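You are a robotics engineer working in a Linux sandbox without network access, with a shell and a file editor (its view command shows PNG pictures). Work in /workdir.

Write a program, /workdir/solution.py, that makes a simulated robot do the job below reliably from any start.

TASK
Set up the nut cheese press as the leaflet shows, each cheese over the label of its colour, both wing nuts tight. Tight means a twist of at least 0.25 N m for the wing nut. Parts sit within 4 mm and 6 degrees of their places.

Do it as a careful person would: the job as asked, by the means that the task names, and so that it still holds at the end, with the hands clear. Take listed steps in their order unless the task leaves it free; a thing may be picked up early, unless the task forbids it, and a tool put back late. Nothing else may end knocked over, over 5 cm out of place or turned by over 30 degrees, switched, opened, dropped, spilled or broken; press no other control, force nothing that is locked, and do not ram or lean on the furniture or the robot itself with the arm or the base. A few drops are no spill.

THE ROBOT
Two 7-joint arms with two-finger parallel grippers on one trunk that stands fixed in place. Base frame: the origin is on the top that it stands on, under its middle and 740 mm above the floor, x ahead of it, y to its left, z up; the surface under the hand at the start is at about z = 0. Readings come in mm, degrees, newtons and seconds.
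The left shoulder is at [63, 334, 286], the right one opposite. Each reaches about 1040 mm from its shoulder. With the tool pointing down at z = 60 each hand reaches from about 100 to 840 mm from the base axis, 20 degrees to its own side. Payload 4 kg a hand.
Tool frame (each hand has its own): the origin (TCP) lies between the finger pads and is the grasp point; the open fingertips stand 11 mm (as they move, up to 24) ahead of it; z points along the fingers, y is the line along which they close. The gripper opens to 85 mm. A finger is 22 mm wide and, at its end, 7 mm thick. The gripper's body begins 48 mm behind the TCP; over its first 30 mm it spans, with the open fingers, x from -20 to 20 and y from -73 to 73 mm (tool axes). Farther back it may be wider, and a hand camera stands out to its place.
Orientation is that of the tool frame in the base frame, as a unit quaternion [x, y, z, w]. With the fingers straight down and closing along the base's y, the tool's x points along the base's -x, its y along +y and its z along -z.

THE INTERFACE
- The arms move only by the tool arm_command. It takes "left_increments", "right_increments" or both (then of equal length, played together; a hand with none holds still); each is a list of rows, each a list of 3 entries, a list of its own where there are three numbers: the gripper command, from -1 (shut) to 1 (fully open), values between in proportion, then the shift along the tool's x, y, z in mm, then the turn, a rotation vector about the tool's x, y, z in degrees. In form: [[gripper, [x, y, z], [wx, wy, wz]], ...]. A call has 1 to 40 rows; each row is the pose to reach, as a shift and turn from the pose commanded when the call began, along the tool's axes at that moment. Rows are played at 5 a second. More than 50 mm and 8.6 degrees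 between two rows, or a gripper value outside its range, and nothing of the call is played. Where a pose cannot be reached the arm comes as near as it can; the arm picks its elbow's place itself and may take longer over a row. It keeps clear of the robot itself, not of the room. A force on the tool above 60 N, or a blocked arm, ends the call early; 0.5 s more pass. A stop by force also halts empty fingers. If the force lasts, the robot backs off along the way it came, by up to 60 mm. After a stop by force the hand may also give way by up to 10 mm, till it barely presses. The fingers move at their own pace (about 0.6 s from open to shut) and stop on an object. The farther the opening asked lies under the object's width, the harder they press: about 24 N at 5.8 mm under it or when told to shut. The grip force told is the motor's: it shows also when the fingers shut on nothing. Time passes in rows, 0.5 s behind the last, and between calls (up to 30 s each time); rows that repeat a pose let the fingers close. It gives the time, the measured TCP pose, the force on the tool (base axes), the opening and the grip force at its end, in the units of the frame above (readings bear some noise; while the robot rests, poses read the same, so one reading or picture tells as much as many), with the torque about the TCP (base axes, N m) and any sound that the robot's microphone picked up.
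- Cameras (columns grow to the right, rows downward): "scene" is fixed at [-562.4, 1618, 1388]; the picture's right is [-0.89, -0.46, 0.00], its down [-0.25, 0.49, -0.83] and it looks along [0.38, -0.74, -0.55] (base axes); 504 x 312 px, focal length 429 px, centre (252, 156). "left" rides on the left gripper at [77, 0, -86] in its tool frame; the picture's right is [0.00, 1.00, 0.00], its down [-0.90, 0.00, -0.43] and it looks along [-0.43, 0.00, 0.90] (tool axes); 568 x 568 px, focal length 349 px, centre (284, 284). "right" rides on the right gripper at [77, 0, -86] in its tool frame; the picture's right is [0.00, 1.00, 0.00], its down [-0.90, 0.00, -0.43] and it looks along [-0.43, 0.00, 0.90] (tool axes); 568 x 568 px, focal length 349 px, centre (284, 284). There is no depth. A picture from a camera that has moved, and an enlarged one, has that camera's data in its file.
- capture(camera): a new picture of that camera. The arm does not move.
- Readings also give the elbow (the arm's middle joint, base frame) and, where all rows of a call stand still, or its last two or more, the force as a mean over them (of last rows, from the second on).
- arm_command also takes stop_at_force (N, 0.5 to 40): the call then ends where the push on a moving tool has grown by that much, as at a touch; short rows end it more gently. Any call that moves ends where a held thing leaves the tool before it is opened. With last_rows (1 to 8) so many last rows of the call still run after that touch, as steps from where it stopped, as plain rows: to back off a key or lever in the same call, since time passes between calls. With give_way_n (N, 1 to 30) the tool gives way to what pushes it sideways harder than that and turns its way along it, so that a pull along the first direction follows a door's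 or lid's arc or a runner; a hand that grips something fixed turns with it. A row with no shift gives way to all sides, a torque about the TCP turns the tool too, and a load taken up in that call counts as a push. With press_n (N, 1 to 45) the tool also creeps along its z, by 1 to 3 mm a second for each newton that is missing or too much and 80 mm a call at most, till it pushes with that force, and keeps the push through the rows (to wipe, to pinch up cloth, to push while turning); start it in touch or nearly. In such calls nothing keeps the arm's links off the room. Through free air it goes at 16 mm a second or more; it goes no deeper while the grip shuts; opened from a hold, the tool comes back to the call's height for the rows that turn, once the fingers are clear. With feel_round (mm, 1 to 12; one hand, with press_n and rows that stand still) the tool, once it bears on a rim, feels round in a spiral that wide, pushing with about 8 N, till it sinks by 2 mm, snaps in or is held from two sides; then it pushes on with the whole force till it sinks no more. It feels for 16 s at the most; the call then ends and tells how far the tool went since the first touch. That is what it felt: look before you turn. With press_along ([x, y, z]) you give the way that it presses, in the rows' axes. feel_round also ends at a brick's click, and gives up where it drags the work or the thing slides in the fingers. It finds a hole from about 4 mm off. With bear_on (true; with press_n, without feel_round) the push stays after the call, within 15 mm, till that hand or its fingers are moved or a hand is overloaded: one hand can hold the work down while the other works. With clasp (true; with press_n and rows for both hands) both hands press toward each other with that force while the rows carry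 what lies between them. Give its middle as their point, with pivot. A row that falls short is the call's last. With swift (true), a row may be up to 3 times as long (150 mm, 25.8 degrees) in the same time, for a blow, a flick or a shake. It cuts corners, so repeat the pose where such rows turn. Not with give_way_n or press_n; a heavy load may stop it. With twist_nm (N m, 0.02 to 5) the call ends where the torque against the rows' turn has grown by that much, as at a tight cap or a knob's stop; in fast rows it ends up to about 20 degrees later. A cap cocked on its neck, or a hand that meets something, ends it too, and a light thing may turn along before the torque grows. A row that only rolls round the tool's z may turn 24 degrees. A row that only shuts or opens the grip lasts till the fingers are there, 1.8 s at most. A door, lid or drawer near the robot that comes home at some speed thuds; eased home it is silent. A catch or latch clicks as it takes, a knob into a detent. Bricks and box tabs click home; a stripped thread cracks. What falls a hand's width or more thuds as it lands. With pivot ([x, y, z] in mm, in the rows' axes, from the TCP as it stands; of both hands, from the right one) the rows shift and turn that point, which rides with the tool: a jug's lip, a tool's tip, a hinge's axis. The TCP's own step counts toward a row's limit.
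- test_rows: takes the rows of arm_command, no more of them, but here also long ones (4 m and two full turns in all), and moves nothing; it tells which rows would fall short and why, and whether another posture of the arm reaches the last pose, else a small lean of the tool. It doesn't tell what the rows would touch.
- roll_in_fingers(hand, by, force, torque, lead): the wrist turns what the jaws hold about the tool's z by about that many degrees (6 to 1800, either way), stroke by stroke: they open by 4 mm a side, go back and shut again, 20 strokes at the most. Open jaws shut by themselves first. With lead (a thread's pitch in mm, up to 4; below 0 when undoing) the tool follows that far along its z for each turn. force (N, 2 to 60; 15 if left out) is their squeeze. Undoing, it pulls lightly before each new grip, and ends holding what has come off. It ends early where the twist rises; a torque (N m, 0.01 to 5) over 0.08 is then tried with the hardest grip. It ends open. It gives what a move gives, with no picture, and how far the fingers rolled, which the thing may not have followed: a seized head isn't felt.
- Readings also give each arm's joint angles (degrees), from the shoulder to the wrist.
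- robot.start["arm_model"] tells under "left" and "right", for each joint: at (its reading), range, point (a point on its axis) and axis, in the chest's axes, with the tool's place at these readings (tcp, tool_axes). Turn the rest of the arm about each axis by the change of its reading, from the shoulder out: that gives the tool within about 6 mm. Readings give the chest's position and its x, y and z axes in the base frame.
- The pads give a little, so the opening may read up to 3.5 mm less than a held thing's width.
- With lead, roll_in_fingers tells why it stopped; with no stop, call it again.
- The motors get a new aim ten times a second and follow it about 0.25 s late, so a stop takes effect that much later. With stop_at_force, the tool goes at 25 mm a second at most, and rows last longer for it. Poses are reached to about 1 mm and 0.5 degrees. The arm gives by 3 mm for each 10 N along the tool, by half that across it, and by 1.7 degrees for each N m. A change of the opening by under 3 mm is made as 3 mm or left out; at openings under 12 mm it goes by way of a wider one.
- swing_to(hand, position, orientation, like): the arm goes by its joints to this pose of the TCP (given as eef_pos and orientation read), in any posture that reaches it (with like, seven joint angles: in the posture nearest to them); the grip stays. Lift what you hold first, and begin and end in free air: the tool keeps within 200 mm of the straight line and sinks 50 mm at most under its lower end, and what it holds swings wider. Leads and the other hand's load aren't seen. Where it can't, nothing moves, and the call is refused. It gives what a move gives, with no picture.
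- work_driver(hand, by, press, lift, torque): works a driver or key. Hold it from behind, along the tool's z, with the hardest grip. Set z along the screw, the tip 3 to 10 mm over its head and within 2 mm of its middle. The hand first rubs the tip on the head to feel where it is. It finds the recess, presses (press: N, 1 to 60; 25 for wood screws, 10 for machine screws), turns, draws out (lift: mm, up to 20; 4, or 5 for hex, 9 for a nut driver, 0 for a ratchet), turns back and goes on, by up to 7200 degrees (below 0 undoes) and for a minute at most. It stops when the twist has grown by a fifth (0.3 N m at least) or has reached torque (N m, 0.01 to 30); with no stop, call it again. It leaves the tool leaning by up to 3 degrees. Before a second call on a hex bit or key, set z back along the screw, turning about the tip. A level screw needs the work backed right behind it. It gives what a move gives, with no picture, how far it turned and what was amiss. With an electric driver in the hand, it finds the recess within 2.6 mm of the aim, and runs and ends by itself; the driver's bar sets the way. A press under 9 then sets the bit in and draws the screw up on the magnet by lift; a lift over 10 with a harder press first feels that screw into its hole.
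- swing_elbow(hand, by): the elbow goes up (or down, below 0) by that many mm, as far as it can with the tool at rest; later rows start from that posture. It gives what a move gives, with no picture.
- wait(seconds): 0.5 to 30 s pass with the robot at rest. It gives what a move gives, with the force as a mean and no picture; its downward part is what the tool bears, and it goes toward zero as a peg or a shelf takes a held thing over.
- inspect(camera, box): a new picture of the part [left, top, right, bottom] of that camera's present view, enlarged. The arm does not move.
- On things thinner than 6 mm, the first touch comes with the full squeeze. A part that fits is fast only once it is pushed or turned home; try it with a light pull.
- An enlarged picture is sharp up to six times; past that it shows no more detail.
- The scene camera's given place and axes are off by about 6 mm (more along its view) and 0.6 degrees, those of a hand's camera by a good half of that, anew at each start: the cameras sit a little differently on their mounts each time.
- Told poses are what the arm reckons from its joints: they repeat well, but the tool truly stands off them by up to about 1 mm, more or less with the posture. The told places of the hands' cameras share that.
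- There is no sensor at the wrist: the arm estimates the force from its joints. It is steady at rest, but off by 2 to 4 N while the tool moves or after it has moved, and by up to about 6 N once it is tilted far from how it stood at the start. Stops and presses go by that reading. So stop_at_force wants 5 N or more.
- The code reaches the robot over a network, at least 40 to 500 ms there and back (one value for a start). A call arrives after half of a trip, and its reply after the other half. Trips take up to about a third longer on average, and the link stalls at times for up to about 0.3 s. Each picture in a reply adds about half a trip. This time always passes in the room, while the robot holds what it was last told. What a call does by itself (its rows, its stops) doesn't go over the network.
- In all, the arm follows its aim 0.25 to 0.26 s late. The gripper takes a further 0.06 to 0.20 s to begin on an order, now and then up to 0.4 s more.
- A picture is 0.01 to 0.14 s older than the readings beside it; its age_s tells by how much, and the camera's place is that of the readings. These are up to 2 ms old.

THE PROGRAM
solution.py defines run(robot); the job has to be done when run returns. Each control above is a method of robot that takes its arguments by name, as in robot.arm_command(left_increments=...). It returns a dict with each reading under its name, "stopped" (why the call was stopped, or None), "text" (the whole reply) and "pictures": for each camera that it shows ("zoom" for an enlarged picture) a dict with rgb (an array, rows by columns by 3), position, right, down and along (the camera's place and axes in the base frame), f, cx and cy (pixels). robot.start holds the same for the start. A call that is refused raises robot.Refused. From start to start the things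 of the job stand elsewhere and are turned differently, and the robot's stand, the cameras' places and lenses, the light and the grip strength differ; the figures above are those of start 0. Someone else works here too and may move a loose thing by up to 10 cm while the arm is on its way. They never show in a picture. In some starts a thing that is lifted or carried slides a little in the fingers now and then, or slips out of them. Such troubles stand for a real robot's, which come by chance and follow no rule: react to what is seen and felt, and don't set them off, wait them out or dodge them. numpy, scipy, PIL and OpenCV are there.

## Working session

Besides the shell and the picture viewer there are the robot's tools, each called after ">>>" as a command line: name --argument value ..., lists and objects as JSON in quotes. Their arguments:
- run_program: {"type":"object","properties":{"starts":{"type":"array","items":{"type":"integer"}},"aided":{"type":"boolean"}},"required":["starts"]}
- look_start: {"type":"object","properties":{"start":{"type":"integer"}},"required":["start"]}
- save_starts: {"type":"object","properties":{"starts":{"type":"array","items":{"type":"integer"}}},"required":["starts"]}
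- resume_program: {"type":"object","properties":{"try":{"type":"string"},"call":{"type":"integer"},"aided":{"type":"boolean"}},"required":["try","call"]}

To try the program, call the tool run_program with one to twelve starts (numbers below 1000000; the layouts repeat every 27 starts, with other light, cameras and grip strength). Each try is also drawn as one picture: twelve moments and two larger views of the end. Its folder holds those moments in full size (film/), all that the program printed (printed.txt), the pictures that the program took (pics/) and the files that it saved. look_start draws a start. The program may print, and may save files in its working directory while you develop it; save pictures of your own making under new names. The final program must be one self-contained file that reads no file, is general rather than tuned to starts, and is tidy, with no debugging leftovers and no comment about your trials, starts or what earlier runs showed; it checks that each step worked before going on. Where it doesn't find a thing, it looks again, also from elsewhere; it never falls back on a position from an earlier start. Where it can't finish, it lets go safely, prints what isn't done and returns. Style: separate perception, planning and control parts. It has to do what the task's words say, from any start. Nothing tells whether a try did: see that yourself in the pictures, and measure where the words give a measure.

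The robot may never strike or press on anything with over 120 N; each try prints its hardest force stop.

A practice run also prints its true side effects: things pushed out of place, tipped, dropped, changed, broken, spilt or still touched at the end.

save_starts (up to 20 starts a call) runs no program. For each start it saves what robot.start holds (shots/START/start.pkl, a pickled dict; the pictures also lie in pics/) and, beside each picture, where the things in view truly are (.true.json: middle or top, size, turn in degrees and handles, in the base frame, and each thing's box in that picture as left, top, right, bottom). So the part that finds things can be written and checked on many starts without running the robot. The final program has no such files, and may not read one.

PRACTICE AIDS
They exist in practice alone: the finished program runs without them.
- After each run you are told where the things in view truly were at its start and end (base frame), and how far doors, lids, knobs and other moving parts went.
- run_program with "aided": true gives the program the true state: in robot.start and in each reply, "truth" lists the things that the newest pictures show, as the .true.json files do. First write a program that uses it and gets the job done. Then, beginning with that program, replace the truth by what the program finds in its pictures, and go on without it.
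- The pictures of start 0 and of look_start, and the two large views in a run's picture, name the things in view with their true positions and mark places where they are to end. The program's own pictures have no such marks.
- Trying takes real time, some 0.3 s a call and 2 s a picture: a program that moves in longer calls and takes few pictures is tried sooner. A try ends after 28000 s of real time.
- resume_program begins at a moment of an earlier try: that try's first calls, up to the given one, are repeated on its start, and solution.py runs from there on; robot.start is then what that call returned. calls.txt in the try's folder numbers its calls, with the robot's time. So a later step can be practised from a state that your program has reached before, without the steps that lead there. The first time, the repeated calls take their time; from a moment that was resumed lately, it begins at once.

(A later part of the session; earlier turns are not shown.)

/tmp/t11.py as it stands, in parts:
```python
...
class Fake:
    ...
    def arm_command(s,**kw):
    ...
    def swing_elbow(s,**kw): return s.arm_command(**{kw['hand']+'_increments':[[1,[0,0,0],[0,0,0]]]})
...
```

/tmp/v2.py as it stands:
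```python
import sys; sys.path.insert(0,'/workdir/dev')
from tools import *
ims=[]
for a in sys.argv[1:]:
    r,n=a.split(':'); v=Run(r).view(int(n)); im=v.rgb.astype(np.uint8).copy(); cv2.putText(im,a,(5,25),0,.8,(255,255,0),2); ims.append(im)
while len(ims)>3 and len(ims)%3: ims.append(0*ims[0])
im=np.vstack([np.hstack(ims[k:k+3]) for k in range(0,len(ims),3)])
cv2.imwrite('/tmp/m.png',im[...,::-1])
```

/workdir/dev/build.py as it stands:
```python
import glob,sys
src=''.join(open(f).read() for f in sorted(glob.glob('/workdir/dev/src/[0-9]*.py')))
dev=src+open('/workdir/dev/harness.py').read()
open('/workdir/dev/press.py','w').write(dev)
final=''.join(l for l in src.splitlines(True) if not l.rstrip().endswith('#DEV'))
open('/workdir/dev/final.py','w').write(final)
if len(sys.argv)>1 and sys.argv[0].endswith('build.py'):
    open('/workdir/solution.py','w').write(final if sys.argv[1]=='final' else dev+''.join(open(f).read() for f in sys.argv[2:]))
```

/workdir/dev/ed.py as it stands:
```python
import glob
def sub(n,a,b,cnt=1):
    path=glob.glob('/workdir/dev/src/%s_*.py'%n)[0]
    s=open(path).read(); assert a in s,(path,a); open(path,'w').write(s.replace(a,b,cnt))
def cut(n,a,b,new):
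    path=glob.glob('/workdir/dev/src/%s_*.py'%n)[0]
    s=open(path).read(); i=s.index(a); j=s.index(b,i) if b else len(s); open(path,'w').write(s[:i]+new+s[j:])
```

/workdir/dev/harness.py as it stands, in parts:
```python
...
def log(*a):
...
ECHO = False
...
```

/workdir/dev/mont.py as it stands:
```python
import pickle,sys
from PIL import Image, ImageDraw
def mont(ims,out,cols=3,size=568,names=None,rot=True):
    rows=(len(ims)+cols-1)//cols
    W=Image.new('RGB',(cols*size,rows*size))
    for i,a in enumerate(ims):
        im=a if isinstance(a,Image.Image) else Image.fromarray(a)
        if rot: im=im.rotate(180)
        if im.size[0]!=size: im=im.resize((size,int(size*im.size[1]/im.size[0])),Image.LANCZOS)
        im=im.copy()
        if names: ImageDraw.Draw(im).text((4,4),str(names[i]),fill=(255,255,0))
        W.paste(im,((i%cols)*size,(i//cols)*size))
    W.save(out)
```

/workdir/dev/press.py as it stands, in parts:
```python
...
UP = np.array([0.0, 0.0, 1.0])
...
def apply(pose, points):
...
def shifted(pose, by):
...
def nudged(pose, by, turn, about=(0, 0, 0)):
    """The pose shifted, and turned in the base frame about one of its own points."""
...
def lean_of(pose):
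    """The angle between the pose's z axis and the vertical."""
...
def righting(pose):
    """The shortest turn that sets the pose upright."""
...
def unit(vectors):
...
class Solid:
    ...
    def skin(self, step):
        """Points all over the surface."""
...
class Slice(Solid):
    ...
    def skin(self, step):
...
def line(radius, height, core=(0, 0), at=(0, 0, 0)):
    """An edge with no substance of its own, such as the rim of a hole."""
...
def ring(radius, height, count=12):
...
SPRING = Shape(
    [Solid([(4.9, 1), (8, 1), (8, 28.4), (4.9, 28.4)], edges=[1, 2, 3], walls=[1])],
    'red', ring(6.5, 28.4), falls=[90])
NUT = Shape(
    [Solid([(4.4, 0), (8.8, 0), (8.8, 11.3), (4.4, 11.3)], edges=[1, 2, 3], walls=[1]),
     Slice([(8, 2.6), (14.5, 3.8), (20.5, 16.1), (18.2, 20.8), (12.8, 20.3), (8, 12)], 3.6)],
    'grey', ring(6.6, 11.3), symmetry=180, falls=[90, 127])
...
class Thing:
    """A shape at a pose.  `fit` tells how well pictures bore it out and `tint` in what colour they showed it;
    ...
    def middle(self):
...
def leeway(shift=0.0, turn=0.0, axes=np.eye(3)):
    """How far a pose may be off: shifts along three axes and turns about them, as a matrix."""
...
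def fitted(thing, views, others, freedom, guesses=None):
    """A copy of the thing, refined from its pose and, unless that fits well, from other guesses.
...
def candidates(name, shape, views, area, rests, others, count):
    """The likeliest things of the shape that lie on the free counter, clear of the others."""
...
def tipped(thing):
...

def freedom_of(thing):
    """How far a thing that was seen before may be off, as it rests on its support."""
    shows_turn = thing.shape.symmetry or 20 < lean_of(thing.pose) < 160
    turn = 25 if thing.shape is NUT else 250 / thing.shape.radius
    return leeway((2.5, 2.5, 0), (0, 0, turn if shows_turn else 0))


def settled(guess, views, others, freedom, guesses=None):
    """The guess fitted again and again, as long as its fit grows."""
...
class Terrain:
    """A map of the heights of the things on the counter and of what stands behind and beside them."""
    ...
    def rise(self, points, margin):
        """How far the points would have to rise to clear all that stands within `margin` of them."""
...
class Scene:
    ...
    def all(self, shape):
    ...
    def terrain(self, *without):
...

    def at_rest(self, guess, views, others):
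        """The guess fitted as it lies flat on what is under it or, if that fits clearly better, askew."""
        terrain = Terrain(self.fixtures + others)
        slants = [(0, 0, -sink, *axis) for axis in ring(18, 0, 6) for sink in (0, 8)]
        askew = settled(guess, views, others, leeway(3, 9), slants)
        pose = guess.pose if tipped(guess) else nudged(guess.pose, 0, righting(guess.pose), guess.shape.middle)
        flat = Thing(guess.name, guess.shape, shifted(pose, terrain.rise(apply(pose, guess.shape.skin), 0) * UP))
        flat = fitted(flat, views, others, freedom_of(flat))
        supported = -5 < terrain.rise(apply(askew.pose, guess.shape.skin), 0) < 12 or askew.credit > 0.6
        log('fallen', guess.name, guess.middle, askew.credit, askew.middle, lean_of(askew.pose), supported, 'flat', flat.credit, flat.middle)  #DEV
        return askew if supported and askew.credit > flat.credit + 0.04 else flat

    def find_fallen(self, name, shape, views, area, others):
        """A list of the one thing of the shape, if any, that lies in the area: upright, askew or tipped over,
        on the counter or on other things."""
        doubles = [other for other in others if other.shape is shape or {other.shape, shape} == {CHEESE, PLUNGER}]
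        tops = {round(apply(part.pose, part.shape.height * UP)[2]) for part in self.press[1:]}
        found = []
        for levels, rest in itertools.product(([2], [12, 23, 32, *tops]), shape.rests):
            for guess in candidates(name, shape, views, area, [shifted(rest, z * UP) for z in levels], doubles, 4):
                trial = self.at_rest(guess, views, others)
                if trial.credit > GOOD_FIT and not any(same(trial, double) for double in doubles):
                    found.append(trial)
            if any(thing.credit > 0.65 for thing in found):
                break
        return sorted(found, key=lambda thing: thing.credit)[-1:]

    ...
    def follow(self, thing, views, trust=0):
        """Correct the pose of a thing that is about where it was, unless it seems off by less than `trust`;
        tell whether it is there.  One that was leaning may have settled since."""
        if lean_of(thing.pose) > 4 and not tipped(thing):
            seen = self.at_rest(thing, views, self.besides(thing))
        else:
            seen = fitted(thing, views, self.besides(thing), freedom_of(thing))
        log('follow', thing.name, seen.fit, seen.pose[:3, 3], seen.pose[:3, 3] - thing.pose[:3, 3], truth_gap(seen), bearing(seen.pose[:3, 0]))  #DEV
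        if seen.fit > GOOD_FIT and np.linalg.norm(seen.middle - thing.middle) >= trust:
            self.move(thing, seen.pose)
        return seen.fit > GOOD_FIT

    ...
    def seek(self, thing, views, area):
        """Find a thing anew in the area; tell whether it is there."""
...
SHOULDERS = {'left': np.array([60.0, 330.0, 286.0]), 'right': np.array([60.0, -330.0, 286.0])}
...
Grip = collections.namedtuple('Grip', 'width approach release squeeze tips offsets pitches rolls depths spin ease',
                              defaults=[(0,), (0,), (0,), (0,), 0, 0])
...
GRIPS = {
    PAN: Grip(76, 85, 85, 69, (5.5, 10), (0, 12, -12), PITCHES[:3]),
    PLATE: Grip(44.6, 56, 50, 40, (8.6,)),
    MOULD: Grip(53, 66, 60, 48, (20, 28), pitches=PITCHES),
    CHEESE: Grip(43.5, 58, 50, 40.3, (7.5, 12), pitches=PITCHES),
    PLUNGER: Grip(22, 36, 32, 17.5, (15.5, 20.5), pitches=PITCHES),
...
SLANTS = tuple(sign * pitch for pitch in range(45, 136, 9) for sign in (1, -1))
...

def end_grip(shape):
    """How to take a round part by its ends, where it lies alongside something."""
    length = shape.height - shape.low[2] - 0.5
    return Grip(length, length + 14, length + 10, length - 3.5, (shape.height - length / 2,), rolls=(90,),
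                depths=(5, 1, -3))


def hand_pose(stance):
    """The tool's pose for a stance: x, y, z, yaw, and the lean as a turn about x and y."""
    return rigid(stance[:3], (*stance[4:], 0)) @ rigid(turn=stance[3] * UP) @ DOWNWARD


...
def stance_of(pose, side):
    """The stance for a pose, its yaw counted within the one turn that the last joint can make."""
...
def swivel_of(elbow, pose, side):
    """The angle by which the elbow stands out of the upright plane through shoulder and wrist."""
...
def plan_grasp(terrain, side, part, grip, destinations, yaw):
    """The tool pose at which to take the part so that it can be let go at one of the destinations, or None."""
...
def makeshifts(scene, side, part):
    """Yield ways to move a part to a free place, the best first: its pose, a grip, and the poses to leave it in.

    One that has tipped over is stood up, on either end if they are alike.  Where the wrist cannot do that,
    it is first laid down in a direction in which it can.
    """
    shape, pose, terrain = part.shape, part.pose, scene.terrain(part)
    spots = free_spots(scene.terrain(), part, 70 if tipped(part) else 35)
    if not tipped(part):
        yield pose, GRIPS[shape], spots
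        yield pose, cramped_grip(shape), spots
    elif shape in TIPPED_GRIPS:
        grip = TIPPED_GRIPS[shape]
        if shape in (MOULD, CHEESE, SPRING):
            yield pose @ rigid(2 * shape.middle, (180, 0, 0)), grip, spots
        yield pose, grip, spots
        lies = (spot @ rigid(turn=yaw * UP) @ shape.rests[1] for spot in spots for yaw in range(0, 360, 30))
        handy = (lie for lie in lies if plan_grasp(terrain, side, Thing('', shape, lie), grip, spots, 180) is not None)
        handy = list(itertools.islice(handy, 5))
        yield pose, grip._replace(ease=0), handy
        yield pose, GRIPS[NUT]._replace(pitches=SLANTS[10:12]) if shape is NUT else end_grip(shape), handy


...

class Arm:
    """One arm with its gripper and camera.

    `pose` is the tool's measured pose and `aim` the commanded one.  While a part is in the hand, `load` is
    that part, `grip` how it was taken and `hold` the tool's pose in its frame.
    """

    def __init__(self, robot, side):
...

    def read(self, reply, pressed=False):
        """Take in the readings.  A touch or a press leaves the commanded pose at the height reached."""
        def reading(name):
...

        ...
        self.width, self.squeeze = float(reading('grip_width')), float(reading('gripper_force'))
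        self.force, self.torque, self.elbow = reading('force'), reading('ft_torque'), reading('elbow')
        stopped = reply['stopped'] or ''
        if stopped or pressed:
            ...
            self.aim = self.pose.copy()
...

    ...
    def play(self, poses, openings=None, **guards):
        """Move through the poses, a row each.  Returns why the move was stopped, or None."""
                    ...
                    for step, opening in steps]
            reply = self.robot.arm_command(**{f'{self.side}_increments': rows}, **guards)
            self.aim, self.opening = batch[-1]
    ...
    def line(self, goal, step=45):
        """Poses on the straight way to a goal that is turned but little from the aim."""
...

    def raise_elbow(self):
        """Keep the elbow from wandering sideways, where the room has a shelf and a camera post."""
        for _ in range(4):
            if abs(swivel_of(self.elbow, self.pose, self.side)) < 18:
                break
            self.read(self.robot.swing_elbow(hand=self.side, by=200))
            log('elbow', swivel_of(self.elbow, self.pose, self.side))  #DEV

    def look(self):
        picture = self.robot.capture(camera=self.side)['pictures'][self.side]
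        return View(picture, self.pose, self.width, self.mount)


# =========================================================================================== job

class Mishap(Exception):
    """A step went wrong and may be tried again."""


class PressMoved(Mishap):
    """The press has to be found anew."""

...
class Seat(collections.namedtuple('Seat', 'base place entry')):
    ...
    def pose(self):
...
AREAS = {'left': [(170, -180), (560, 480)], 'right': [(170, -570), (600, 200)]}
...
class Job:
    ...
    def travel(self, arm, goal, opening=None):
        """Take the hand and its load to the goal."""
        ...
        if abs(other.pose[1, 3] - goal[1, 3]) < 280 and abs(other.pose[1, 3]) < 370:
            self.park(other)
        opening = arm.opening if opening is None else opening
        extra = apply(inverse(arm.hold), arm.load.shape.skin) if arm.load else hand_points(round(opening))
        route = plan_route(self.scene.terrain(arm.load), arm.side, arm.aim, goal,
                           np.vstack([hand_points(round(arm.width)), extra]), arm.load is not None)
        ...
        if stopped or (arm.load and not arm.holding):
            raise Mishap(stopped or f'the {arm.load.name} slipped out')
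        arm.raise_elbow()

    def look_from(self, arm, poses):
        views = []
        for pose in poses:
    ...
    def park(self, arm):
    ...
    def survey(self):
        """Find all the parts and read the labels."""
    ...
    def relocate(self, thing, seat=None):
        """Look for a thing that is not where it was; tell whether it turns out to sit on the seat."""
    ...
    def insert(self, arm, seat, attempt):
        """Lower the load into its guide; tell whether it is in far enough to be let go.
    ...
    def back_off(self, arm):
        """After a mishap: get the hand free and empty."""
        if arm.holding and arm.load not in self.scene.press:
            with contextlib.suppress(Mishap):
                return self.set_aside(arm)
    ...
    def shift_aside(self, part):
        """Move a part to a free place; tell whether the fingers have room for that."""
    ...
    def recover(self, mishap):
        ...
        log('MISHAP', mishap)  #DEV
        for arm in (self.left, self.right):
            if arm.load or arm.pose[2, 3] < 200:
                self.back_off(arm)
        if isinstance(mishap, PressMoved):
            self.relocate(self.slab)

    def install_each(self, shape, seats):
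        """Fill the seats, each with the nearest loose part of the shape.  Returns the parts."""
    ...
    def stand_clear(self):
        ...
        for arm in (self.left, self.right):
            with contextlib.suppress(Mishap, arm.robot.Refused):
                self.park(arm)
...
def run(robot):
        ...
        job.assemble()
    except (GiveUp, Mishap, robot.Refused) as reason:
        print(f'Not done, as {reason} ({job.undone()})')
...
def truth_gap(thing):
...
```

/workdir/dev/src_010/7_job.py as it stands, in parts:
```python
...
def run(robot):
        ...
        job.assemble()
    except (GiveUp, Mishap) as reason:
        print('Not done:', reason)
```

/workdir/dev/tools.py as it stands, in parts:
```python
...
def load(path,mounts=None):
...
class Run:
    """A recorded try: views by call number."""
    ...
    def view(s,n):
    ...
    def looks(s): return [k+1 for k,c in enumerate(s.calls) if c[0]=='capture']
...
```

```bash
cd /workdir; python - <<'E'
import sys; sys.path.insert(0,'/workdir/dev')
from ed import *
sub(5,'''        yield pose, GRIPS[NUT]._replace(pitches=SLANTS[10:12]) if shape is NUT else end_grip(shape), handy
''','''        if shape is not NUT:
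            yield pose, end_grip(shape), handy
''')
sub(6,'''        self.force, self.torque, self.elbow = reading('force'), reading('ft_torque'), reading('elbow')
''','''        self.joints, self.swivel = reading('joint angles'), swivel_of(reading('elbow'), self.pose, self.side)
        self.force = reading('force')  #DEV
''')
cut(6,'    def raise_elbow(self):','    def look(self):','''    def raise_elbow(self):
        """Keep the elbow from wandering sideways, where the room has a shelf and a camera post."""
        for _ in range(4):
            if abs(self.swivel) < 18:
                break
            self.read(self.robot.swing_elbow(hand=self.side, by=200))
            log('elbow', self.swivel)  #DEV

    def unwind(self):
        """If the wrist has flipped over or the elbow is stuck low, go high up and swing into the plain posture."""
        if self.joints[5] > 0 and abs(self.swivel) < 60:
            return
        place = np.array([330, 0.6 * SHOULDERS[self.side][1], 330])
        for way in ((0, 0, 1), (1, 1, 1)):
            self.play(self.line(shifted(self.aim, (place - self.aim[:3, 3]) * way)))
        self.read(self.robot.swing_to(hand=self.side, position=place.tolist(), orientation=[1, 0, 0, 0],
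                                      like=[0, 20, 0, 90, 0, 70, 0]))
        self.aim = self.pose.copy()
        log('unwound', self.joints, self.swivel, stance_of(self.pose, self.side))  #DEV

''')
sub(7,'''            self.park(other)
        opening =''','''            self.park(other)
        if not arm.load:
            arm.unwind()
        opening =''')
sub(7,'''            raise Mishap(stopped or f'the {arm.load.name} slipped out')
        arm.raise_elbow()
''','''            raise Mishap(stopped or f'the {arm.load.name} slipped out')
        if np.linalg.norm((arm.pose - goal)[:3, 3]) > 12:
            raise Mishap('the arm has fallen short')
        arm.raise_elbow()
''')
E
grep -n "\.torque\|\.force\|\.elbow" dev/src/* dev/harness.py; cat > dev/t_unwind.py <<'E'


def _t(job):
    global ECHO; ECHO = True
    job.travel(job.right, hand_pose((420, -340, 265, 170, 0, 0)), 85)
    print(job.right.joints)
Job.assemble = _t
E
python dev/build.py dev dev/t_unwind.py; sed -n 44,52p runs/014_start47/calls.txt | cut -c1-150
```

```text
dev/src/6_control.py:26:        self.force = reading('force')  #DEV
dev/src/7_job.py:254:        log('seat', arm.load.name, (goal - arm.load.pose)[:3, 3], arm.force)  #DEV
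44 135.1 s swing_elbow
45 135.4 s capture
46 139.9 s arm_command
47 141.0 s swing_elbow
48 142.1 s swing_elbow
49 143.1 s swing_elbow
50 144.2 s swing_elbow
51 144.4 s capture
52 146.2 s arm_command
```

>>> resume_program --try "014_start47" --call 44 --aided true

```text
start 47: the program ran to its end; ended at 158 s after 6 calls; force stops 0; side effects: none; picture: runs/015_start47/film.png
truly, at the start (base frame, mm): press slab middle [357.0, -9.0, 78.0], turned -88.0 degrees; drip pan middle [432.0, 296.0, 13.0], turned -88.0 degrees; drain plate middle [339.0, 378.0, 11.0], turned -88.0 degrees; cheese mould middle [252.0, 374.0, 28.0], turned -88.0 degrees; paprika nut cheese middle [270.0, -320.0, 16.0], turned -90.0 degrees; press plunger middle [348.0, -235.0, 24.0], turned -90.0 degrees; drain plate middle [342.0, 293.0, 11.0], turned -88.0 degrees; cheese mould middle [255.0, 289.0, 28.0], turned -88.0 degrees; plain nut cheese middle [270.0, -405.0, 16.0], turned -90.0 degrees; press plunger middle [348.0, -320.0, 24.0], turned -90.0 degrees; drain plate middle [345.0, 208.0, 11.0], turned -88.0 degrees; cheese mould middle [258.0, 205.0, 28.0], turned -88.0 degrees; herb nut cheese middle [270.0, -235.0, 16.0], turned -90.0 degrees; press plunger middle [348.0, -405.0, 24.0], turned -90.0 degrees; press bar middle [541.0, -369.0, 8.0], turned 88.0 degrees; press spring middle [500.0, 2.0, 15.0], turned 113.0 degrees
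truly, at the end (base frame, mm): press slab middle [357.0, -9.0, 78.0], turned -88.0 degrees; drip pan middle [432.0, 296.0, 13.0], turned -88.0 degrees; drain plate middle [339.0, 378.0, 11.0], turned -88.0 degrees; cheese mould middle [252.0, 374.0, 28.0], turned -88.0 degrees; paprika nut cheese middle [270.0, -320.0, 16.0], turned -90.0 degrees; press plunger middle [348.0, -235.0, 24.0], turned -90.0 degrees; drain plate middle [342.0, 293.0, 11.0], turned -88.0 degrees; cheese mould middle [255.0, 289.0, 28.0], turned -88.0 degrees; plain nut cheese middle [270.0, -405.0, 16.0], turned -90.0 degrees; press plunger middle [348.0, -320.0, 24.0], turned -90.0 degrees; drain plate middle [345.0, 208.0, 11.0], turned -88.0 degrees; cheese mould middle [258.0, 205.0, 28.0], turned -88.0 degrees; herb nut cheese middle [270.0, -235.0, 16.0], turned -90.0 degrees; press plunger middle [348.0, -405.0, 24.0], turned -90.0 degrees; press bar middle [541.0, -369.0, 8.0], turned 88.0 degrees; press spring middle [500.0, 2.0, 15.0], turned 113.0 degrees
#1    r t=137.4 n=4 [497.4 -57.1 329.7 209.9  -0.2  -0.2] e [ 1.2  0.7 -0.3] [-0.1 -0.  -0. ] w 84.70 0.10 F [-0.8  0.3 -1.2] Tz -0.05 sw -29 q7 162 
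#2    r t=140.0 n=5 [ 331.5 -198.2  330.7  209.9    0.1    0. ] e [ 1.5 -0.2  0.7] [0.2 0.2 0. ] w 84.70 0.00 F [-0.6 -1.1 -1.2] Tz 0.02 sw -33 q7 156 
#3 unwound [ -9.4   0.1 -34.9 102.2   0.   77.8 -25.4] -0.73 [ 330.2  -198.    330.2   180.11   -0.     -0.  ]
#4    r t=154.3 n=7 [ 420.  -340.3  264.7  170.    -0.1   -0.1] e [ 0.  -0.3 -0.3] [-0.1 -0.1  0. ] w 84.70 0.10 F [-1.6  0.3  0.8] Tz -0.03 sw -6 q7 -13 
[-20.   11.1 -21.7 103.2   4.6  66.5 -13.2]
The press is set up, with both wing nuts tight.
#5    l t=156.5 n=7 [419.8 380.9 229.6 250.   -0.2   0. ] e [-0.2  0.9 -0.4] [-0.2  0.  -0. ] w 85.00 0.00 F [-0.6 -0.3 -0.9] Tz 0.04 sw -7 q7 -53 
#6    r t=158.1 n=4 [ 419.3 -380.3  229.7  170.    -0.1    0. ] e [-0.7 -0.3 -0.3] [-0.1  0.   0. ] w 84.70 0.00 F [-1.8  0.2 -0.2] Tz 0.04 sw -6 q7 -7 
#6 real 216 s
```

>>> resume_program --try "014_start47" --call 50 --aided true

```text
start 47: the program ran to its end; ended at 169 s after 6 calls; force stops 0; side effects: none; picture: runs/016_start47/film.png
truly, at the start (base frame, mm): press slab middle [357.0, -9.0, 78.0], turned -88.0 degrees; drip pan middle [432.0, 296.0, 13.0], turned -88.0 degrees; drain plate middle [339.0, 378.0, 11.0], turned -88.0 degrees; cheese mould middle [252.0, 374.0, 28.0], turned -88.0 degrees; paprika nut cheese middle [270.0, -320.0, 16.0], turned -90.0 degrees; press plunger middle [348.0, -235.0, 24.0], turned -90.0 degrees; drain plate middle [342.0, 293.0, 11.0], turned -88.0 degrees; cheese mould middle [255.0, 289.0, 28.0], turned -88.0 degrees; plain nut cheese middle [270.0, -405.0, 16.0], turned -90.0 degrees; press plunger middle [348.0, -320.0, 24.0], turned -90.0 degrees; drain plate middle [345.0, 208.0, 11.0], turned -88.0 degrees; cheese mould middle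 [258.0, 205.0, 28.0], turned -88.0 degrees; herb nut cheese middle [270.0, -235.0, 16.0], turned -90.0 degrees; press plunger middle [348.0, -405.0, 24.0], turned -90.0 degrees; press bar middle [541.0, -369.0, 8.0], turned 88.0 degrees; press spring middle [500.0, 2.0, 15.0], turned 113.0 degrees
truly, at the end (base frame, mm): press slab middle [357.0, -9.0, 78.0], turned -88.0 degrees; drip pan middle [432.0, 296.0, 13.0], turned -88.0 degrees; drain plate middle [339.0, 378.0, 11.0], turned -88.0 degrees; cheese mould middle [252.0, 374.0, 28.0], turned -88.0 degrees; paprika nut cheese middle [270.0, -320.0, 16.0], turned -90.0 degrees; press plunger middle [348.0, -235.0, 24.0], turned -90.0 degrees; drain plate middle [342.0, 293.0, 11.0], turned -88.0 degrees; cheese mould middle [255.0, 289.0, 28.0], turned -88.0 degrees; plain nut cheese middle [270.0, -405.0, 16.0], turned -90.0 degrees; press plunger middle [348.0, -320.0, 24.0], turned -90.0 degrees; drain plate middle [345.0, 208.0, 11.0], turned -88.0 degrees; cheese mould middle [258.0, 205.0, 28.0], turned -88.0 degrees; herb nut cheese middle [270.0, -235.0, 16.0], turned -90.0 degrees; press plunger middle [348.0, -405.0, 24.0], turned -90.0 degrees; press bar middle [541.0, -369.0, 8.0], turned 88.0 degrees; press spring middle [476.0, -66.0, 15.0], turned 159.0 degrees
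#1    r t=145.6 n=4 [ 436.  -319.4  187.6  254.6   -0.2   -0.3] e [  -0.8    1.2 -142.4] [-0.2 -0.3 -0.3] w 85.00 0.00 F [-0.4 -0.2 -1.8] Tz -0.07 sw -111 q7 175 
#2    r t=147.5 n=5 [ 329.1 -197.4  329.7  254.6   -0.2   -0.5] e [-0.9  0.6 -0.3] [-0.  -0.2  0.1] w 85.00 0.00 F [-0.5 -1.9 -0.7] Tz 0.00 sw -87 q7 160 
#3 unwound [ -8.8  -0.3 -33.8 102.6  -0.3  77.4 -25. ] -0.28 [ 329.9  -198.4   330.2   179.89    0.23   -0.23]
#4    r t=165.2 n=7 [ 420.  -339.8  264.8  170.    -0.3    0.3] e [ 0.   0.2 -0.2] [-0.3  0.3  0. ] w 85.00 0.10 F [0.3 0.2 1.5] Tz 0.12 sw -6 q7 -13 
[-19.1  11.3 -21.  102.9   4.6  66.9 -13.3]
The press is set up, with both wing nuts tight.
#5    l t=167.6 n=7 [419.5 380.9 230.  250.   -0.1  -0.1] e [-0.5  0.9  0. ] [-0.1 -0.1  0. ] w 85.00 0.20 F [ 0.2 -0.1 -0.8] Tz 0.10 sw -7 q7 -53 
#6    r t=169.2 n=4 [ 419.9 -380.   230.4  170.    -0.2    0.2] e [-0.1  0.   0.4] [-0.2  0.2  0. ] w 85.00 0.10 F [-0.8  0.1  1.1] Tz -0.03 sw -6 q7 -8 
#6 real 54 s
```

```bash
cd /workdir; python - <<'E'
import sys; sys.path.insert(0,'/workdir/dev')
from ed import *
sub(7,'''class Mishap(Exception):
    """A step went wrong and may be tried again."""


''','')
sub(6,'''class Arm:''','''class Mishap(Exception):
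    """A step went wrong and may be tried again."""


class Arm:''')
sub(6,'''    def read(self, reply, pressed=False):''','''    def order(self, control, **arguments):
        try:
            return getattr(self.robot, control)(**arguments)
        except self.robot.Refused as refusal:
            raise Mishap(f'the robot refuses: {refusal}') from None

    def read(self, reply, pressed=False):''')
sub(6,"self.robot.arm_command(**{","self.order('arm_command', **{")
sub(6,"self.robot.swing_elbow(hand","self.order('swing_elbow', hand")
sub(6,'''self.robot.swing_to(hand=self.side, position=place.tolist(), orientation=[1, 0, 0, 0],
                                      like=''','''self.order('swing_to', hand=self.side, position=place.tolist(), orientation=[1, 0, 0, 0],
                             like=''')
sub(6,"self.robot.capture(camera","self.order('capture', camera")
sub(7,"contextlib.suppress(Mishap, arm.robot.Refused)","contextlib.suppress(Mishap)")
sub(7,"except (GiveUp, Mishap, robot.Refused) as reason","except (GiveUp, Mishap) as reason")
sub(7,'''        for arm in (self.left, self.right):
            if arm.load:
                self.back_off(arm)
        for arm in (self.left, self.right):
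            with contextlib.suppress(Mishap):
                self.park(arm)
''','''        loaded = [arm for arm in (self.left, self.right) if arm.load]
        for step, arms in ((self.back_off, loaded), (self.park, (self.left, self.right))):
            for arm in arms:
                with contextlib.suppress(Mishap):
                    step(arm)
''')
E
cat > dev/drill2.py <<'E'


def _drill(job):
    job.survey()
    for part in [t for t in job.scene.things if tipped(t)]:
        log('===== DRILL', part.name, part.middle, lean_of(part.pose))
        for _ in range(4):
            if not job.shift_aside(part):
                log('DRILL no room'); break
            job.relocate(part)
            log('DRILL state', part.name, part.middle, lean_of(part.pose), truth_gap(part))
            if not tipped(part): break
    print(*[l for l in _LOG if 'DRILL' in l or 'MISHAP' in l or ' held ' in l or 'grasp ' in l and 'grasp  ' not in l], sep='\n')
Job.assemble = _drill
E
python dev/build.py dev dev/drill2.py; tail -3 runs/014_start50/calls.txt;  tail -3 runs/014_start44/calls.txt; sed -n 40,43p runs/014_start40/calls.txt
```

```text
98 312.0 s capture
99 343.1 s arm_command
100 347.3 s arm_command
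55 158.7 s capture
56 190.9 s arm_command
57 194.4 s arm_command
40 116.3 s arm_command
41 116.5 s capture
42 120.6 s arm_command
43 120.8 s capture
```

>>> resume_program --try "014_start44" --call 57 --aided true

```text
start 44: the program ran to its end; ended at 302 s after 29 calls; force stops 0; side effects: none; picture: runs/017_start44/film.png
truly, at the start (base frame, mm): press slab middle [345.0, -20.0, 78.0], turned -90.0 degrees; drip pan middle [443.0, 289.0, 13.0], turned -88.0 degrees; drain plate middle [350.0, 370.0, 11.0], turned -88.0 degrees; cheese mould middle [263.0, 367.0, 28.0], turned -88.0 degrees; paprika nut cheese middle [267.0, -326.0, 16.0], turned -90.0 degrees; press plunger middle [345.0, -241.0, 24.0], turned -90.0 degrees; drain plate middle [353.0, 285.0, 11.0], turned -88.0 degrees; cheese mould middle [266.0, 282.0, 28.0], turned -88.0 degrees; plain nut cheese middle [266.0, -411.0, 16.0], turned -90.0 degrees; press plunger middle [345.0, -326.0, 24.0], turned -90.0 degrees; drain plate middle [356.0, 201.0, 11.0], turned -88.0 degrees; cheese mould middle [270.0, 197.0, 28.0], turned -88.0 degrees; herb nut cheese middle [267.0, -241.0, 16.0], turned -90.0 degrees; press plunger middle [344.0, -411.0, 24.0], turned -90.0 degrees; press bar middle [477.0, -327.0, 24.0], turned -90.0 degrees; press spring middle [456.0, -31.0, 15.0], turned 44.0 degrees
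truly, at the end (base frame, mm): press slab middle [345.0, -20.0, 78.0], turned -90.0 degrees; drip pan middle [443.0, 289.0, 13.0], turned -88.0 degrees; drain plate middle [350.0, 370.0, 11.0], turned -88.0 degrees; cheese mould middle [263.0, 367.0, 28.0], turned -88.0 degrees; paprika nut cheese middle [267.0, -326.0, 16.0], turned -90.0 degrees; press plunger middle [345.0, -241.0, 24.0], turned -90.0 degrees; drain plate middle [353.0, 285.0, 11.0], turned -88.0 degrees; cheese mould middle [266.0, 282.0, 28.0], turned -88.0 degrees; plain nut cheese middle [266.0, -411.0, 16.0], turned -90.0 degrees; press plunger middle [345.0, -326.0, 24.0], turned -90.0 degrees; drain plate middle [356.0, 201.0, 11.0], turned -88.0 degrees; cheese mould middle [270.0, 197.0, 28.0], turned -88.0 degrees; herb nut cheese middle [267.0, -241.0, 16.0], turned -90.0 degrees; press plunger middle [344.0, -411.0, 24.0], turned -90.0 degrees; press bar middle [477.0, -327.0, 24.0], turned -90.0 degrees; press spring middle [425.0, -116.0, 15.0], turned -179.0 degrees
Not done, as I cannot find every wing nut (parts not in place: all; wing nuts not tight: 2)
```

>>> resume_program --try "014_start40" --call 42 --aided true

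```text
start 40: the program ran to its end; ended at 298 s after 43 calls; force stops 0; side effects: none; picture: runs/018_start40/film.png
truly, at the start (base frame, mm): press slab middle [356.0, -16.0, 78.0], turned -88.0 degrees; drip pan middle [442.0, 285.0, 13.0], turned -92.0 degrees; drain plate middle [355.0, 374.0, 11.0], turned -92.0 degrees; cheese mould middle [268.0, 377.0, 28.0], turned -92.0 degrees; paprika nut cheese middle [270.0, -320.0, 16.0], turned -90.0 degrees; press plunger middle [348.0, -235.0, 24.0], turned -90.0 degrees; drain plate middle [352.0, 289.0, 11.0], turned -92.0 degrees; cheese mould middle [265.0, 292.0, 28.0], turned -92.0 degrees; plain nut cheese middle [270.0, -405.0, 16.0], turned -90.0 degrees; press plunger middle [348.0, -320.0, 24.0], turned -90.0 degrees; drain plate middle [348.0, 204.0, 11.0], turned -92.0 degrees; cheese mould middle [261.0, 207.0, 28.0], turned -92.0 degrees; herb nut cheese middle [270.0, -235.0, 16.0], turned -90.0 degrees; press plunger middle [348.0, -405.0, 24.0], turned -90.0 degrees; press bar middle [466.0, -357.0, 24.0], turned 88.0 degrees; press spring middle [418.0, -215.0, 19.0], turned -90.0 degrees
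truly, at the end (base frame, mm): press slab middle [356.0, -16.0, 78.0], turned -88.0 degrees; drip pan middle [442.0, 285.0, 13.0], turned -92.0 degrees; drain plate middle [355.0, 374.0, 11.0], turned -92.0 degrees; cheese mould middle [268.0, 377.0, 28.0], turned -92.0 degrees; paprika nut cheese middle [270.0, -320.0, 16.0], turned -90.0 degrees; press plunger middle [348.0, -235.0, 24.0], turned -90.0 degrees; drain plate middle [352.0, 289.0, 11.0], turned -92.0 degrees; cheese mould middle [265.0, 292.0, 28.0], turned -92.0 degrees; plain nut cheese middle [270.0, -405.0, 16.0], turned -90.0 degrees; press plunger middle [348.0, -320.0, 24.0], turned -90.0 degrees; drain plate middle [348.0, 204.0, 11.0], turned -92.0 degrees; cheese mould middle [261.0, 207.0, 28.0], turned -92.0 degrees; herb nut cheese middle [270.0, -235.0, 16.0], turned -90.0 degrees; press plunger middle [348.0, -405.0, 24.0], turned -90.0 degrees; press bar middle [466.0, -357.0, 24.0], turned 88.0 degrees; press spring middle [281.0, 44.0, 8.0], turned 24.0 degrees
Trying again: the spring is not where it was
#28 ===== DRILL spring [281.67  44.2    7.09] 107.81
#28 grasp spring inf False
#28 grasp spring inf False
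#28 grasp spring inf False
#28 grasp spring 19.16 [274.17  51.    32.54 378.75 -13.58 -15.74]
#32 MISHAP the spring is not where it was
#41 DRILL state spring [281.39  43.76   7.85] 90.00 | err [ 0.4 -0.2 -0.2] tilt 90
#41 grasp spring inf False
#41 grasp spring inf False
#41 grasp spring inf False
#41 grasp spring inf False
#41 DRILL no room
The press is set up, with both wing nuts tight.
```

```bash
cd /workdir; grep "find wing\|fallen wing" runs/017_start44/log.txt | cut -c1-150 | awk '{print}' | head -60; python /tmp/v2.py $(python - <<'E'
import pickle
s,c=pickle.load(open('runs/017_start44/calls.pkl','rb'))
print(*['017_start44:%d'%(i+1) for i,x in enumerate(c) if x[0]=='capture'][-6:])
E
)
```

```text
#18 find wing nut 0.58 [442.25 -60.79   0.  ] [ 0.    0.   94.36] 0.51
#18 find wing nut 0.29 [243.2  28.6   0. ] [  0.     0.   108.18] 0.15
#18 find wing nut 0.32 [277.81 -26.14   0.  ] [  0.     0.   113.79] 0.21
#18 find wing nut 0.17 [ 284.33 -150.45    0.  ] [  0.     0.   159.53] 0.16
#18 find wing nut 0.14 [ 360.02 -192.68    4.  ] [ 0.    0.   -0.88] 0.11
#18 find wing nut 0.17 [ 516.88 -192.72    0.  ] [ 0.    0.   84.63] 0.14
#18 find wing nut 0.16 [ 265.35 -131.4     0.  ] [ 0.    0.   84.87] 0.16
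#27 find wing nut 0.55 [384.23 152.85   0.  ] [  0.     0.   163.24] 0.19
#27 find wing nut 0.12 [ 227.03 -418.57    4.  ] [  0.     0.   105.75] 0.10
#27 find wing nut 0.14 [ 231.62 -467.89    0.  ] [ 0.    0.   99.54] 0.15
#27 find wing nut 0.19 [ 456.65 -386.81    4.  ] [ 0.    0.   74.34] 0.18
#27 find wing nut 0.11 [ 226.58 -398.78    4.  ] [ 0.    0.   99.61] 0.10
#27 find wing nut 0.21 [532.12  25.03   0.  ] [ 0.    0.   96.46] 0.19
#27 fallen wing nut [ 223.75 -418.75   12.37] 0.13 [ 222.62 -420.76    3.  ] 37.47 False flat 0.10 [ 224.16 -418.38   23.37]
#27 fallen wing nut [341.25  97.5   12.37] 0.32 [333.83 100.14   9.58] 30.29 False flat 0.10 [339.64  97.35 165.87]
#27 fallen wing nut [292.5  -47.5   12.37] 0.28 [301.03 -43.12   5.02] 22.45 False flat 0.15 [293.72 -47.04  33.57]
#27 fallen wing nut [ 225.   -350.     12.37] 0.14 [ 225.45 -349.29    6.28] 48.26 False flat 0.09 [ 222.76 -350.38   23.37]
#27 fallen wing nut [ 223.75 -205.     10.63] 0.29 [ 222.29 -201.63    4.5 ] 130.34 False flat 0.13 [ 228.27 -203.15   21.63]
#27 fallen wing nut [ 235.   -195.     10.63] 0.24 [ 232.78 -194.93    4.13] 104.06 False flat 0.15 [ 233.12 -193.66   21.63]
#27 fallen wing nut [ 230.   -451.25   10.63] 0.24 [ 227.18 -460.58   -1.62] 93.88 False flat 0.10 [ 231.18 -453.37   21.63]
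#27 fallen wing nut [ 515.   -190.     10.63] 0.24 [ 514.83 -191.5     6.53] 87.86 False flat 0.16 [ 515.49 -190.56   14.8 ]
#27 fallen wing nut [ 228.75 -452.5     9.68] 0.26 [ 231.57 -458.87    3.73] 130.94 False flat 0.11 [ 228.41 -456.67   20.68]
#27 fallen wing nut [ 232.5  -198.75    9.68] 0.25 [ 230.05 -198.81    4.28] 96.40 False flat 0.15 [ 236.19 -200.46   20.68]
#27 fallen wing nut [ 505.   -200.      9.68] 0.23 [ 505.11 -201.47   10.76] 122.65 True flat 0.18 [ 503.55 -199.44   20.68]
#27 fallen wing nut [ 268.75 -478.75    9.68] 0.19 [ 267.27 -478.79    1.03] 110.55 False flat 0.16 [ 265.5  -473.64   16.65]
#27 fallen wing nut [346.25  95.    22.37] 0.31 [345.48  94.24  17.59] 39.70 False flat 0.12 [344.12  90.38 165.87]
#27 fallen wing nut [320.   107.5   42.37] 0.17 [325.24 107.07  51.03] 29.20 False flat 0.16 [316.06 112.04  33.57]
#27 fallen wing nut [530.    10.    33.37] 0.26 [530.62   5.63  23.73] 23.53 True flat 0.21 [530.54   9.22  28.56]
#27 fallen wing nut [357.5   83.75  33.37] 0.19 [361.79  84.34  30.91] 10.06 True flat 0.18 [361.73  84.34  29.47]
#27 fallen wing nut [500.   166.25  31.63] 0.28 [501.02 167.01  33.21] 107.85 False flat 0.22 [502.59 168.1   21.63]
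#27 fallen wing nut [330.   107.5   40.63] 0.20 [330.33 107.74  35.75] 88.94 False flat 0.00 [330.  107.5 157.3]
#27 fallen wing nut [ 251.25 -428.75   31.63] 0.18 [ 250.66 -427.94   24.8 ] 130.93 True flat 0.12 [ 251.63 -426.51   33.93]
#27 fallen wing nut [ 243.75 -447.5    20.63] 0.22 [ 239.   -451.16    8.46] 101.24 False flat 0.15 [ 244.16 -451.08   20.32]
#27 fallen wing nut [ 240.   -442.5    19.68] 0.21 [ 233.71 -451.16    9.78] 125.38 True flat 0.16 [ 245.94 -439.76   11.68]
#27 fallen wing nut [ 500.   -196.25   19.68] 0.26 [ 504.04 -199.45   13.75] 119.59 True flat 0.22 [ 497.72 -195.45   20.68]
#27 fallen wing nut [386.25  70.    19.68] 0.33 [383.92  73.62   7.27] 133.35 False flat 0.17 [381.8   68.07  30.88]
#27 fallen wing nut [327.5  112.5   39.68] 0.10 [325.47 112.37  40.47] 129.38 False flat 0.16 [326.31 114.07  30.98]
```

View /tmp/m.png

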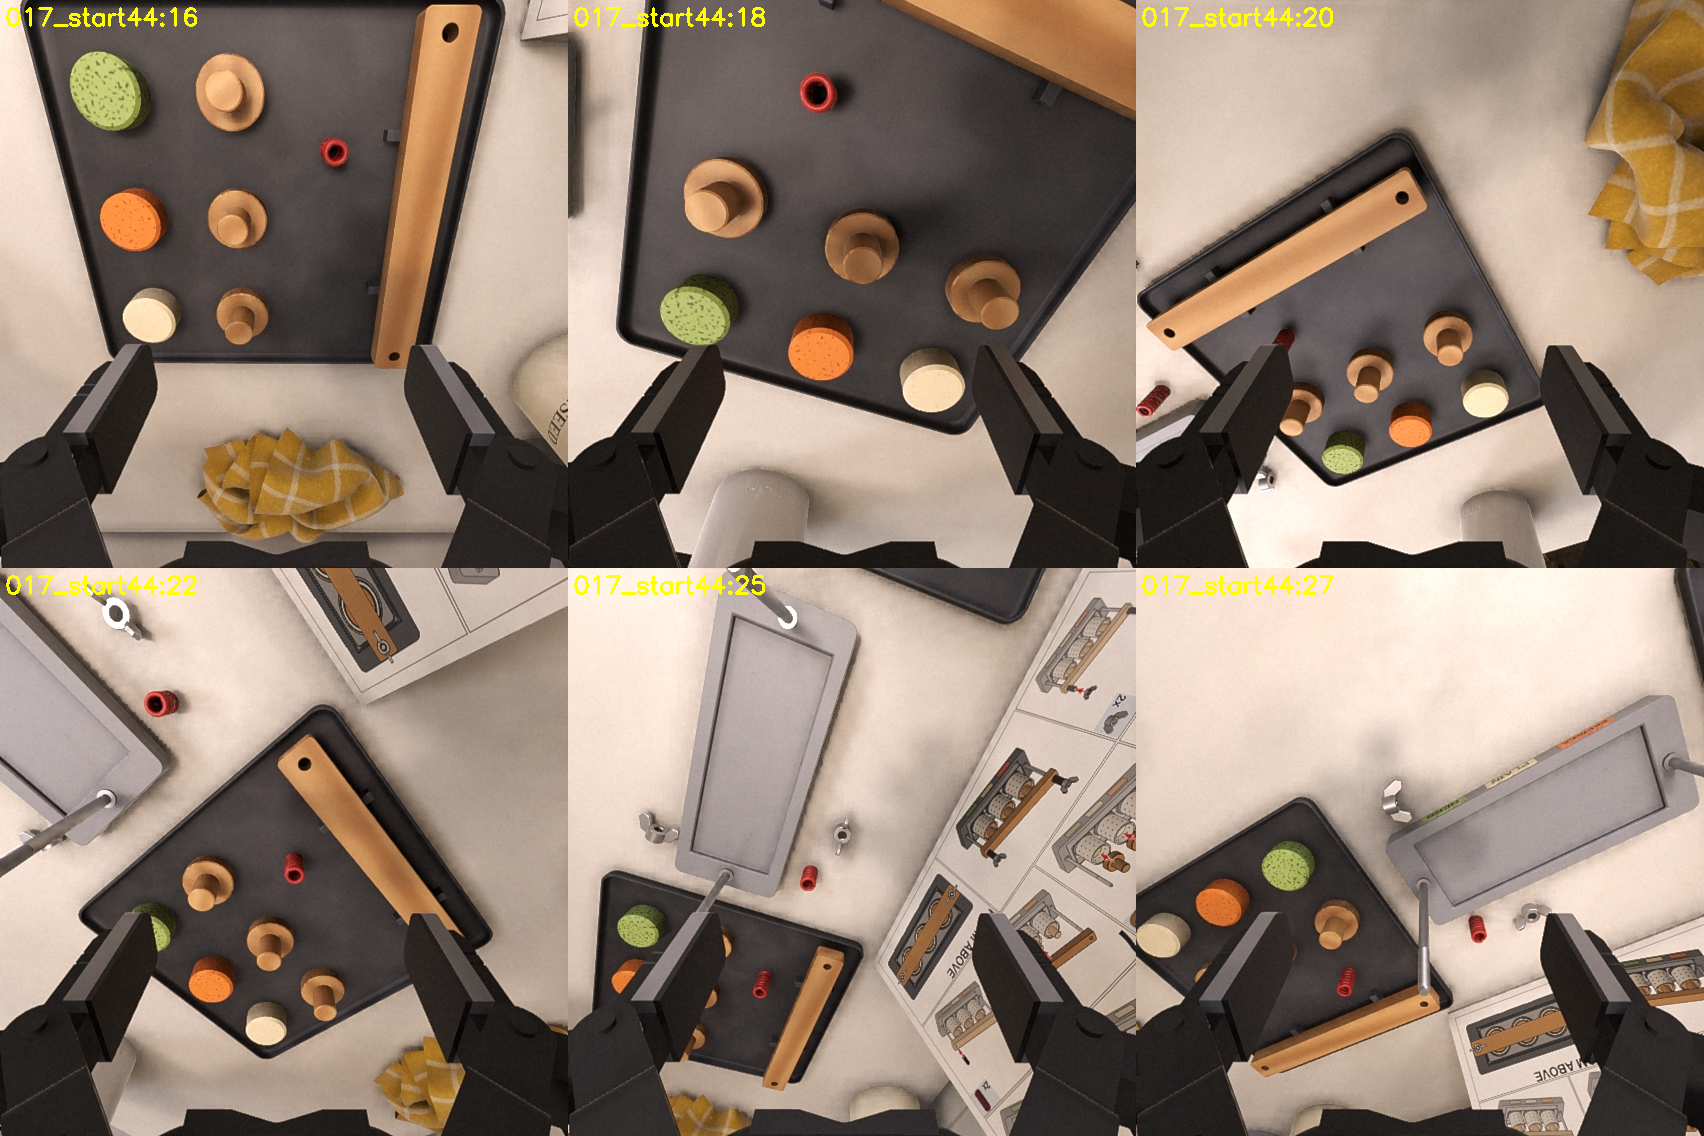

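```bash
cd /workdir; python - <<'E'
import sys; sys.path.insert(0,'/workdir/dev')
from ed import *
sub(4,'''            for guess in candidates(name, shape, views, area, [shifted(rest, z * UP) for z in levels], doubles, 4):
''','''            guesses = list(candidates(name, shape, views, area, [shifted(rest, z * UP) for z in levels], doubles, 36))
            guesses[2:] = sorted(guesses[2:], key=lambda guess: -fitted(guess, views, others, leeway(3, 9), []).credit)
            for guess in guesses[:4]:
''')
cut(5,'def end_grip(shape):','\n\ndef hand_pose','''def end_grip(shape):
    """How to take a round part by its ends, where it lies alongside something."""
    bottom, top = shape.skin[:, 2].min(), shape.height
    length = top - bottom
    return Grip(length, length + 12, length + 10, length - 3, ((bottom + top) / 2,), (0, 5, -5), rolls=(90,),
                depths=(5, 1, -3))
''')
E
python dev/build.py dev; cat > /tmp/n7.py <<'E'
import sys,time; sys.path.insert(0,'/workdir/dev')
from tools import *
L=[]
press.log=lambda *a: L.append(a)
R=Run('017_start44'); vs=[R.view(n) for n in (16,18,20,22,25,27)]; sc=R.scene(27); t0=time.time()
f=sc.find_fallen('n',NUT,vs,AREAS['right'],sc.things)
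for a in L:
    if a[0]=='fallen' and max(a[3],a[8])>0.3: print('  ',a[2],'%.2f'%a[3],a[4],'%.0f'%a[5],a[6],'flat %.2f'%a[8],a[9])
print([(x.fit,x.credit,x.middle,lean_of(x.pose)) for x in f],time.time()-t0)
R=Run('018_start40'); n=[k for k in R.looks() if k>41]; sc=R.scene(41); part=[t for t in sc.all(SPRING) if tipped(t)][0]
sc.seek(part,[R.view(k) for k in R.looks()[-2:]],part.middle[:2]+np.array([[-120],[120]])); print(part.middle,lean_of(part.pose))
for part.pose,grip,spots in makeshifts(sc,'right',part):
    tool=plan_grasp(sc.terrain(part),'right',part,grip,spots,180); print(len(spots),tool is not None and stance_of(tool,'right'))
E
python /tmp/n7.py; grep "^#2[89]\|^#3[0-2]" runs/018_start40/log.txt | grep -v "peak\|grasp  " | cut -c1-170 | tail -22
```

```text
   [ 267.5  -118.75   10.63] 0.56 [ 267.21 -120.8     7.74] 93 True flat 0.54 [ 267.39 -120.6     8.63]
   [386.25  70.    10.63] 0.44 [386.64  69.97  11.51] 89 False flat 0.22 [387.56  66.19  31.83]
   [ 267.5  -121.25    9.68] 0.56 [ 267.16 -121.01    7.57] 96 True flat 0.32 [ 267.22 -120.43    7.68]
   [383.75  72.5    9.68] 0.30 [383.72  70.91   5.24] 130 False flat 0.22 [381.15  70.14  29.15]
   [346.25  95.    22.37] 0.31 [345.44  94.15  17.59] 40 False flat 0.11 [344.4   90.29 165.87]
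   [ 257.5  -403.75   20.63] 0.34 [ 258.85 -409.64    8.42] 101 False flat 0.10 [ 257.5  -403.8    36.63]
   [ 263.75 -116.25   20.63] 0.56 [ 267.21 -120.8     7.74] 93 True flat 0.53 [ 267.39 -120.58    8.63]
[(np.float64(0.5599402926754616), np.float64(0.5623901169714146), array([ 267.16, -121.01,    7.57]), np.float64(96.4565040706469))] 157.31069540977478
[281.4   43.75   7.85] 90.0
10 False
10 False
5 False
5 [277.04  41.25  27.23 204.2   -0.     0.  ]
#28 find spring 0.21 [285.9   38.39   0.  ] [0. 0. 0.] 0.21
#28 fallen spring [287.5  37.5  15.2] 0.36 [287.75  39.03  -2.84] 20.83 False flat 0.22 [285.82  38.43  13.2 ]
#28 fallen spring [281.25  42.5    9.85] 0.50 [281.67  44.2    7.09] 107.81 True flat 0.44 [281.69  42.91   7.85]
#28 fallen spring [286.25  56.25   9.85] 0.37 [285.79  53.69   9.74] 77.37 False flat 0.15 [286.78  52.73  27.64]
#28 fallen spring [ 433.75 -285.      9.85] 0.24 [ 431.7  -284.59    6.56] 76.19 False flat 0.10 [ 434.98 -283.27   40.25]
#28 fallen spring [287.5   27.5    9.85] 0.38 [291.28  26.35   4.73] 82.89 False flat 0.28 [291.9   30.25   7.85]
#28 fallen spring [ 411.25 -263.75   30.85] 0.31 [ 412.25 -264.66   27.85] 92.45 False flat 0.17 [ 411.15 -264.59   40.25]
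#28 fallen spring [277.5   42.5   19.85] 0.45 [280.74  44.48   8.76] 72.13 True flat 0.39 [281.37  43.7    7.85]
#28 fallen spring [291.25  53.75  19.85] 0.30 [289.28  51.14  17.39] 72.48 False flat 0.12 [288.5   52.83  31.05]
#28 fallen spring [ 438.75 -267.5    30.85] 0.32 [ 440.11 -271.6    24.51] 90.00 False flat 0.12 [ 437.53 -267.88   40.25]
#28 labels [[-0.13  0.41] [ 0.05  0.17] [ 0.43  0.33]] ([0.44 0.64] [0.03 0.13] [-0.12  0.44])
#28 ===== DRILL spring [281.67  44.2    7.09] 107.81
#28 grasp spring inf False
#28 grasp spring inf False
#28 grasp spring inf False
#28 grasp spring 19.16 [274.17  51.    32.54 378.75 -13.58 -15.74]
#29    l t=231.2 n=7 [420.3 380.5 230.3 250.2  -0.2   0.1] e [0.3 0.5 0.3] [-0.2  0.1  0.2] w 85.10 0.10 F [-1.8  1.1  0.8] Tz -0.04 sw -9 q7 -51 
#30    r t=234.4 n=12 [274.4  51.1  91.9 378.7 -14.  -15.9] e [ 0.23  0.1  -0.64] [-0.4 -0.1 -0.1] w 41.60 0.20 F [ 2.2 -1.6  0.9] Tz 0.05 sw -21 q7 92 
#31 elbow -7.02
#32 follow spring 0.42 [284.03  29.39  11.43] [-1.6  -1.88  0.  ] | err [ 0.5 -1.3 -0.9] tilt 90 -170.29
#32 MISHAP the spring is not where it was
```

```bash
cd /workdir; python - <<'E'
import sys; sys.path.insert(0,'/workdir/dev')
from ed import *
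cut(4,'    def at_rest(self','    def find_fallen','''    def at_rest(self, guess, views, others):
        """The guess fitted as it lies flat on what is under it or, if that fits clearly better, askew."""
        terrain, shape = Terrain(self.fixtures + others), guess.shape

        def laid_flat(thing):
            pose = nudged(thing.pose, 0, unit(righting(thing.pose)) * slant_of(thing), shape.middle)
            thing = Thing(thing.name, shape, shifted(pose, terrain.rise(apply(pose, shape.skin), 0) * UP))
            return fitted(thing, views, others, freedom_of(thing))

        slants = [(0, 0, -sink, *axis) for axis in ring(18, 0, 6) for sink in (0, 8)]
        askew = settled(guess, views, others, leeway(3, 9), slants)
        flat = max(map(laid_flat, (guess, askew)), key=lambda thing: thing.credit)
        supported = -5 < terrain.rise(apply(askew.pose, shape.skin), 0) < 12 or askew.credit > 0.6
        log('fallen', guess.name, guess.middle, askew.credit, askew.middle, lean_of(askew.pose), supported, 'flat', flat.credit, flat.middle)  #DEV
        return askew if supported and askew.credit > flat.credit + 0.04 else flat

''')
sub(4,"if lean_of(thing.pose) > 4 and not tipped(thing):","if abs(slant_of(thing)) > 4:")
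sub(4,'''def freedom_of(thing):''','''def slant_of(thing):
    """By how much the thing leans from the nearest way in which it can rest."""
    return min((lean_of(thing.pose) - lean_of(rest) for rest in thing.shape.rests), key=abs)


def freedom_of(thing):''')
E
cat > dev/drill2.py <<'E'


def _drill(job):
    job.survey()
    for part in [t for t in job.scene.things if tipped(t)]:
        log('===== DRILL', part.name, part.middle, lean_of(part.pose))
        for _ in range(4):
            if not job.shift_aside(part):
                log('DRILL no room'); break
            job.relocate(part)
            log('DRILL state', part.name, part.middle, lean_of(part.pose), truth_gap(part))
            if not tipped(part): break
    print(*[l for l in _LOG if 'DRILL' in l or 'MISHAP' in l or ' held ' in l or 'grasp ' in l and 'grasp  ' not in l], sep='\n')
Job.assemble = _drill
E
python dev/build.py dev dev/drill2.py
```

```text
(no output)
```

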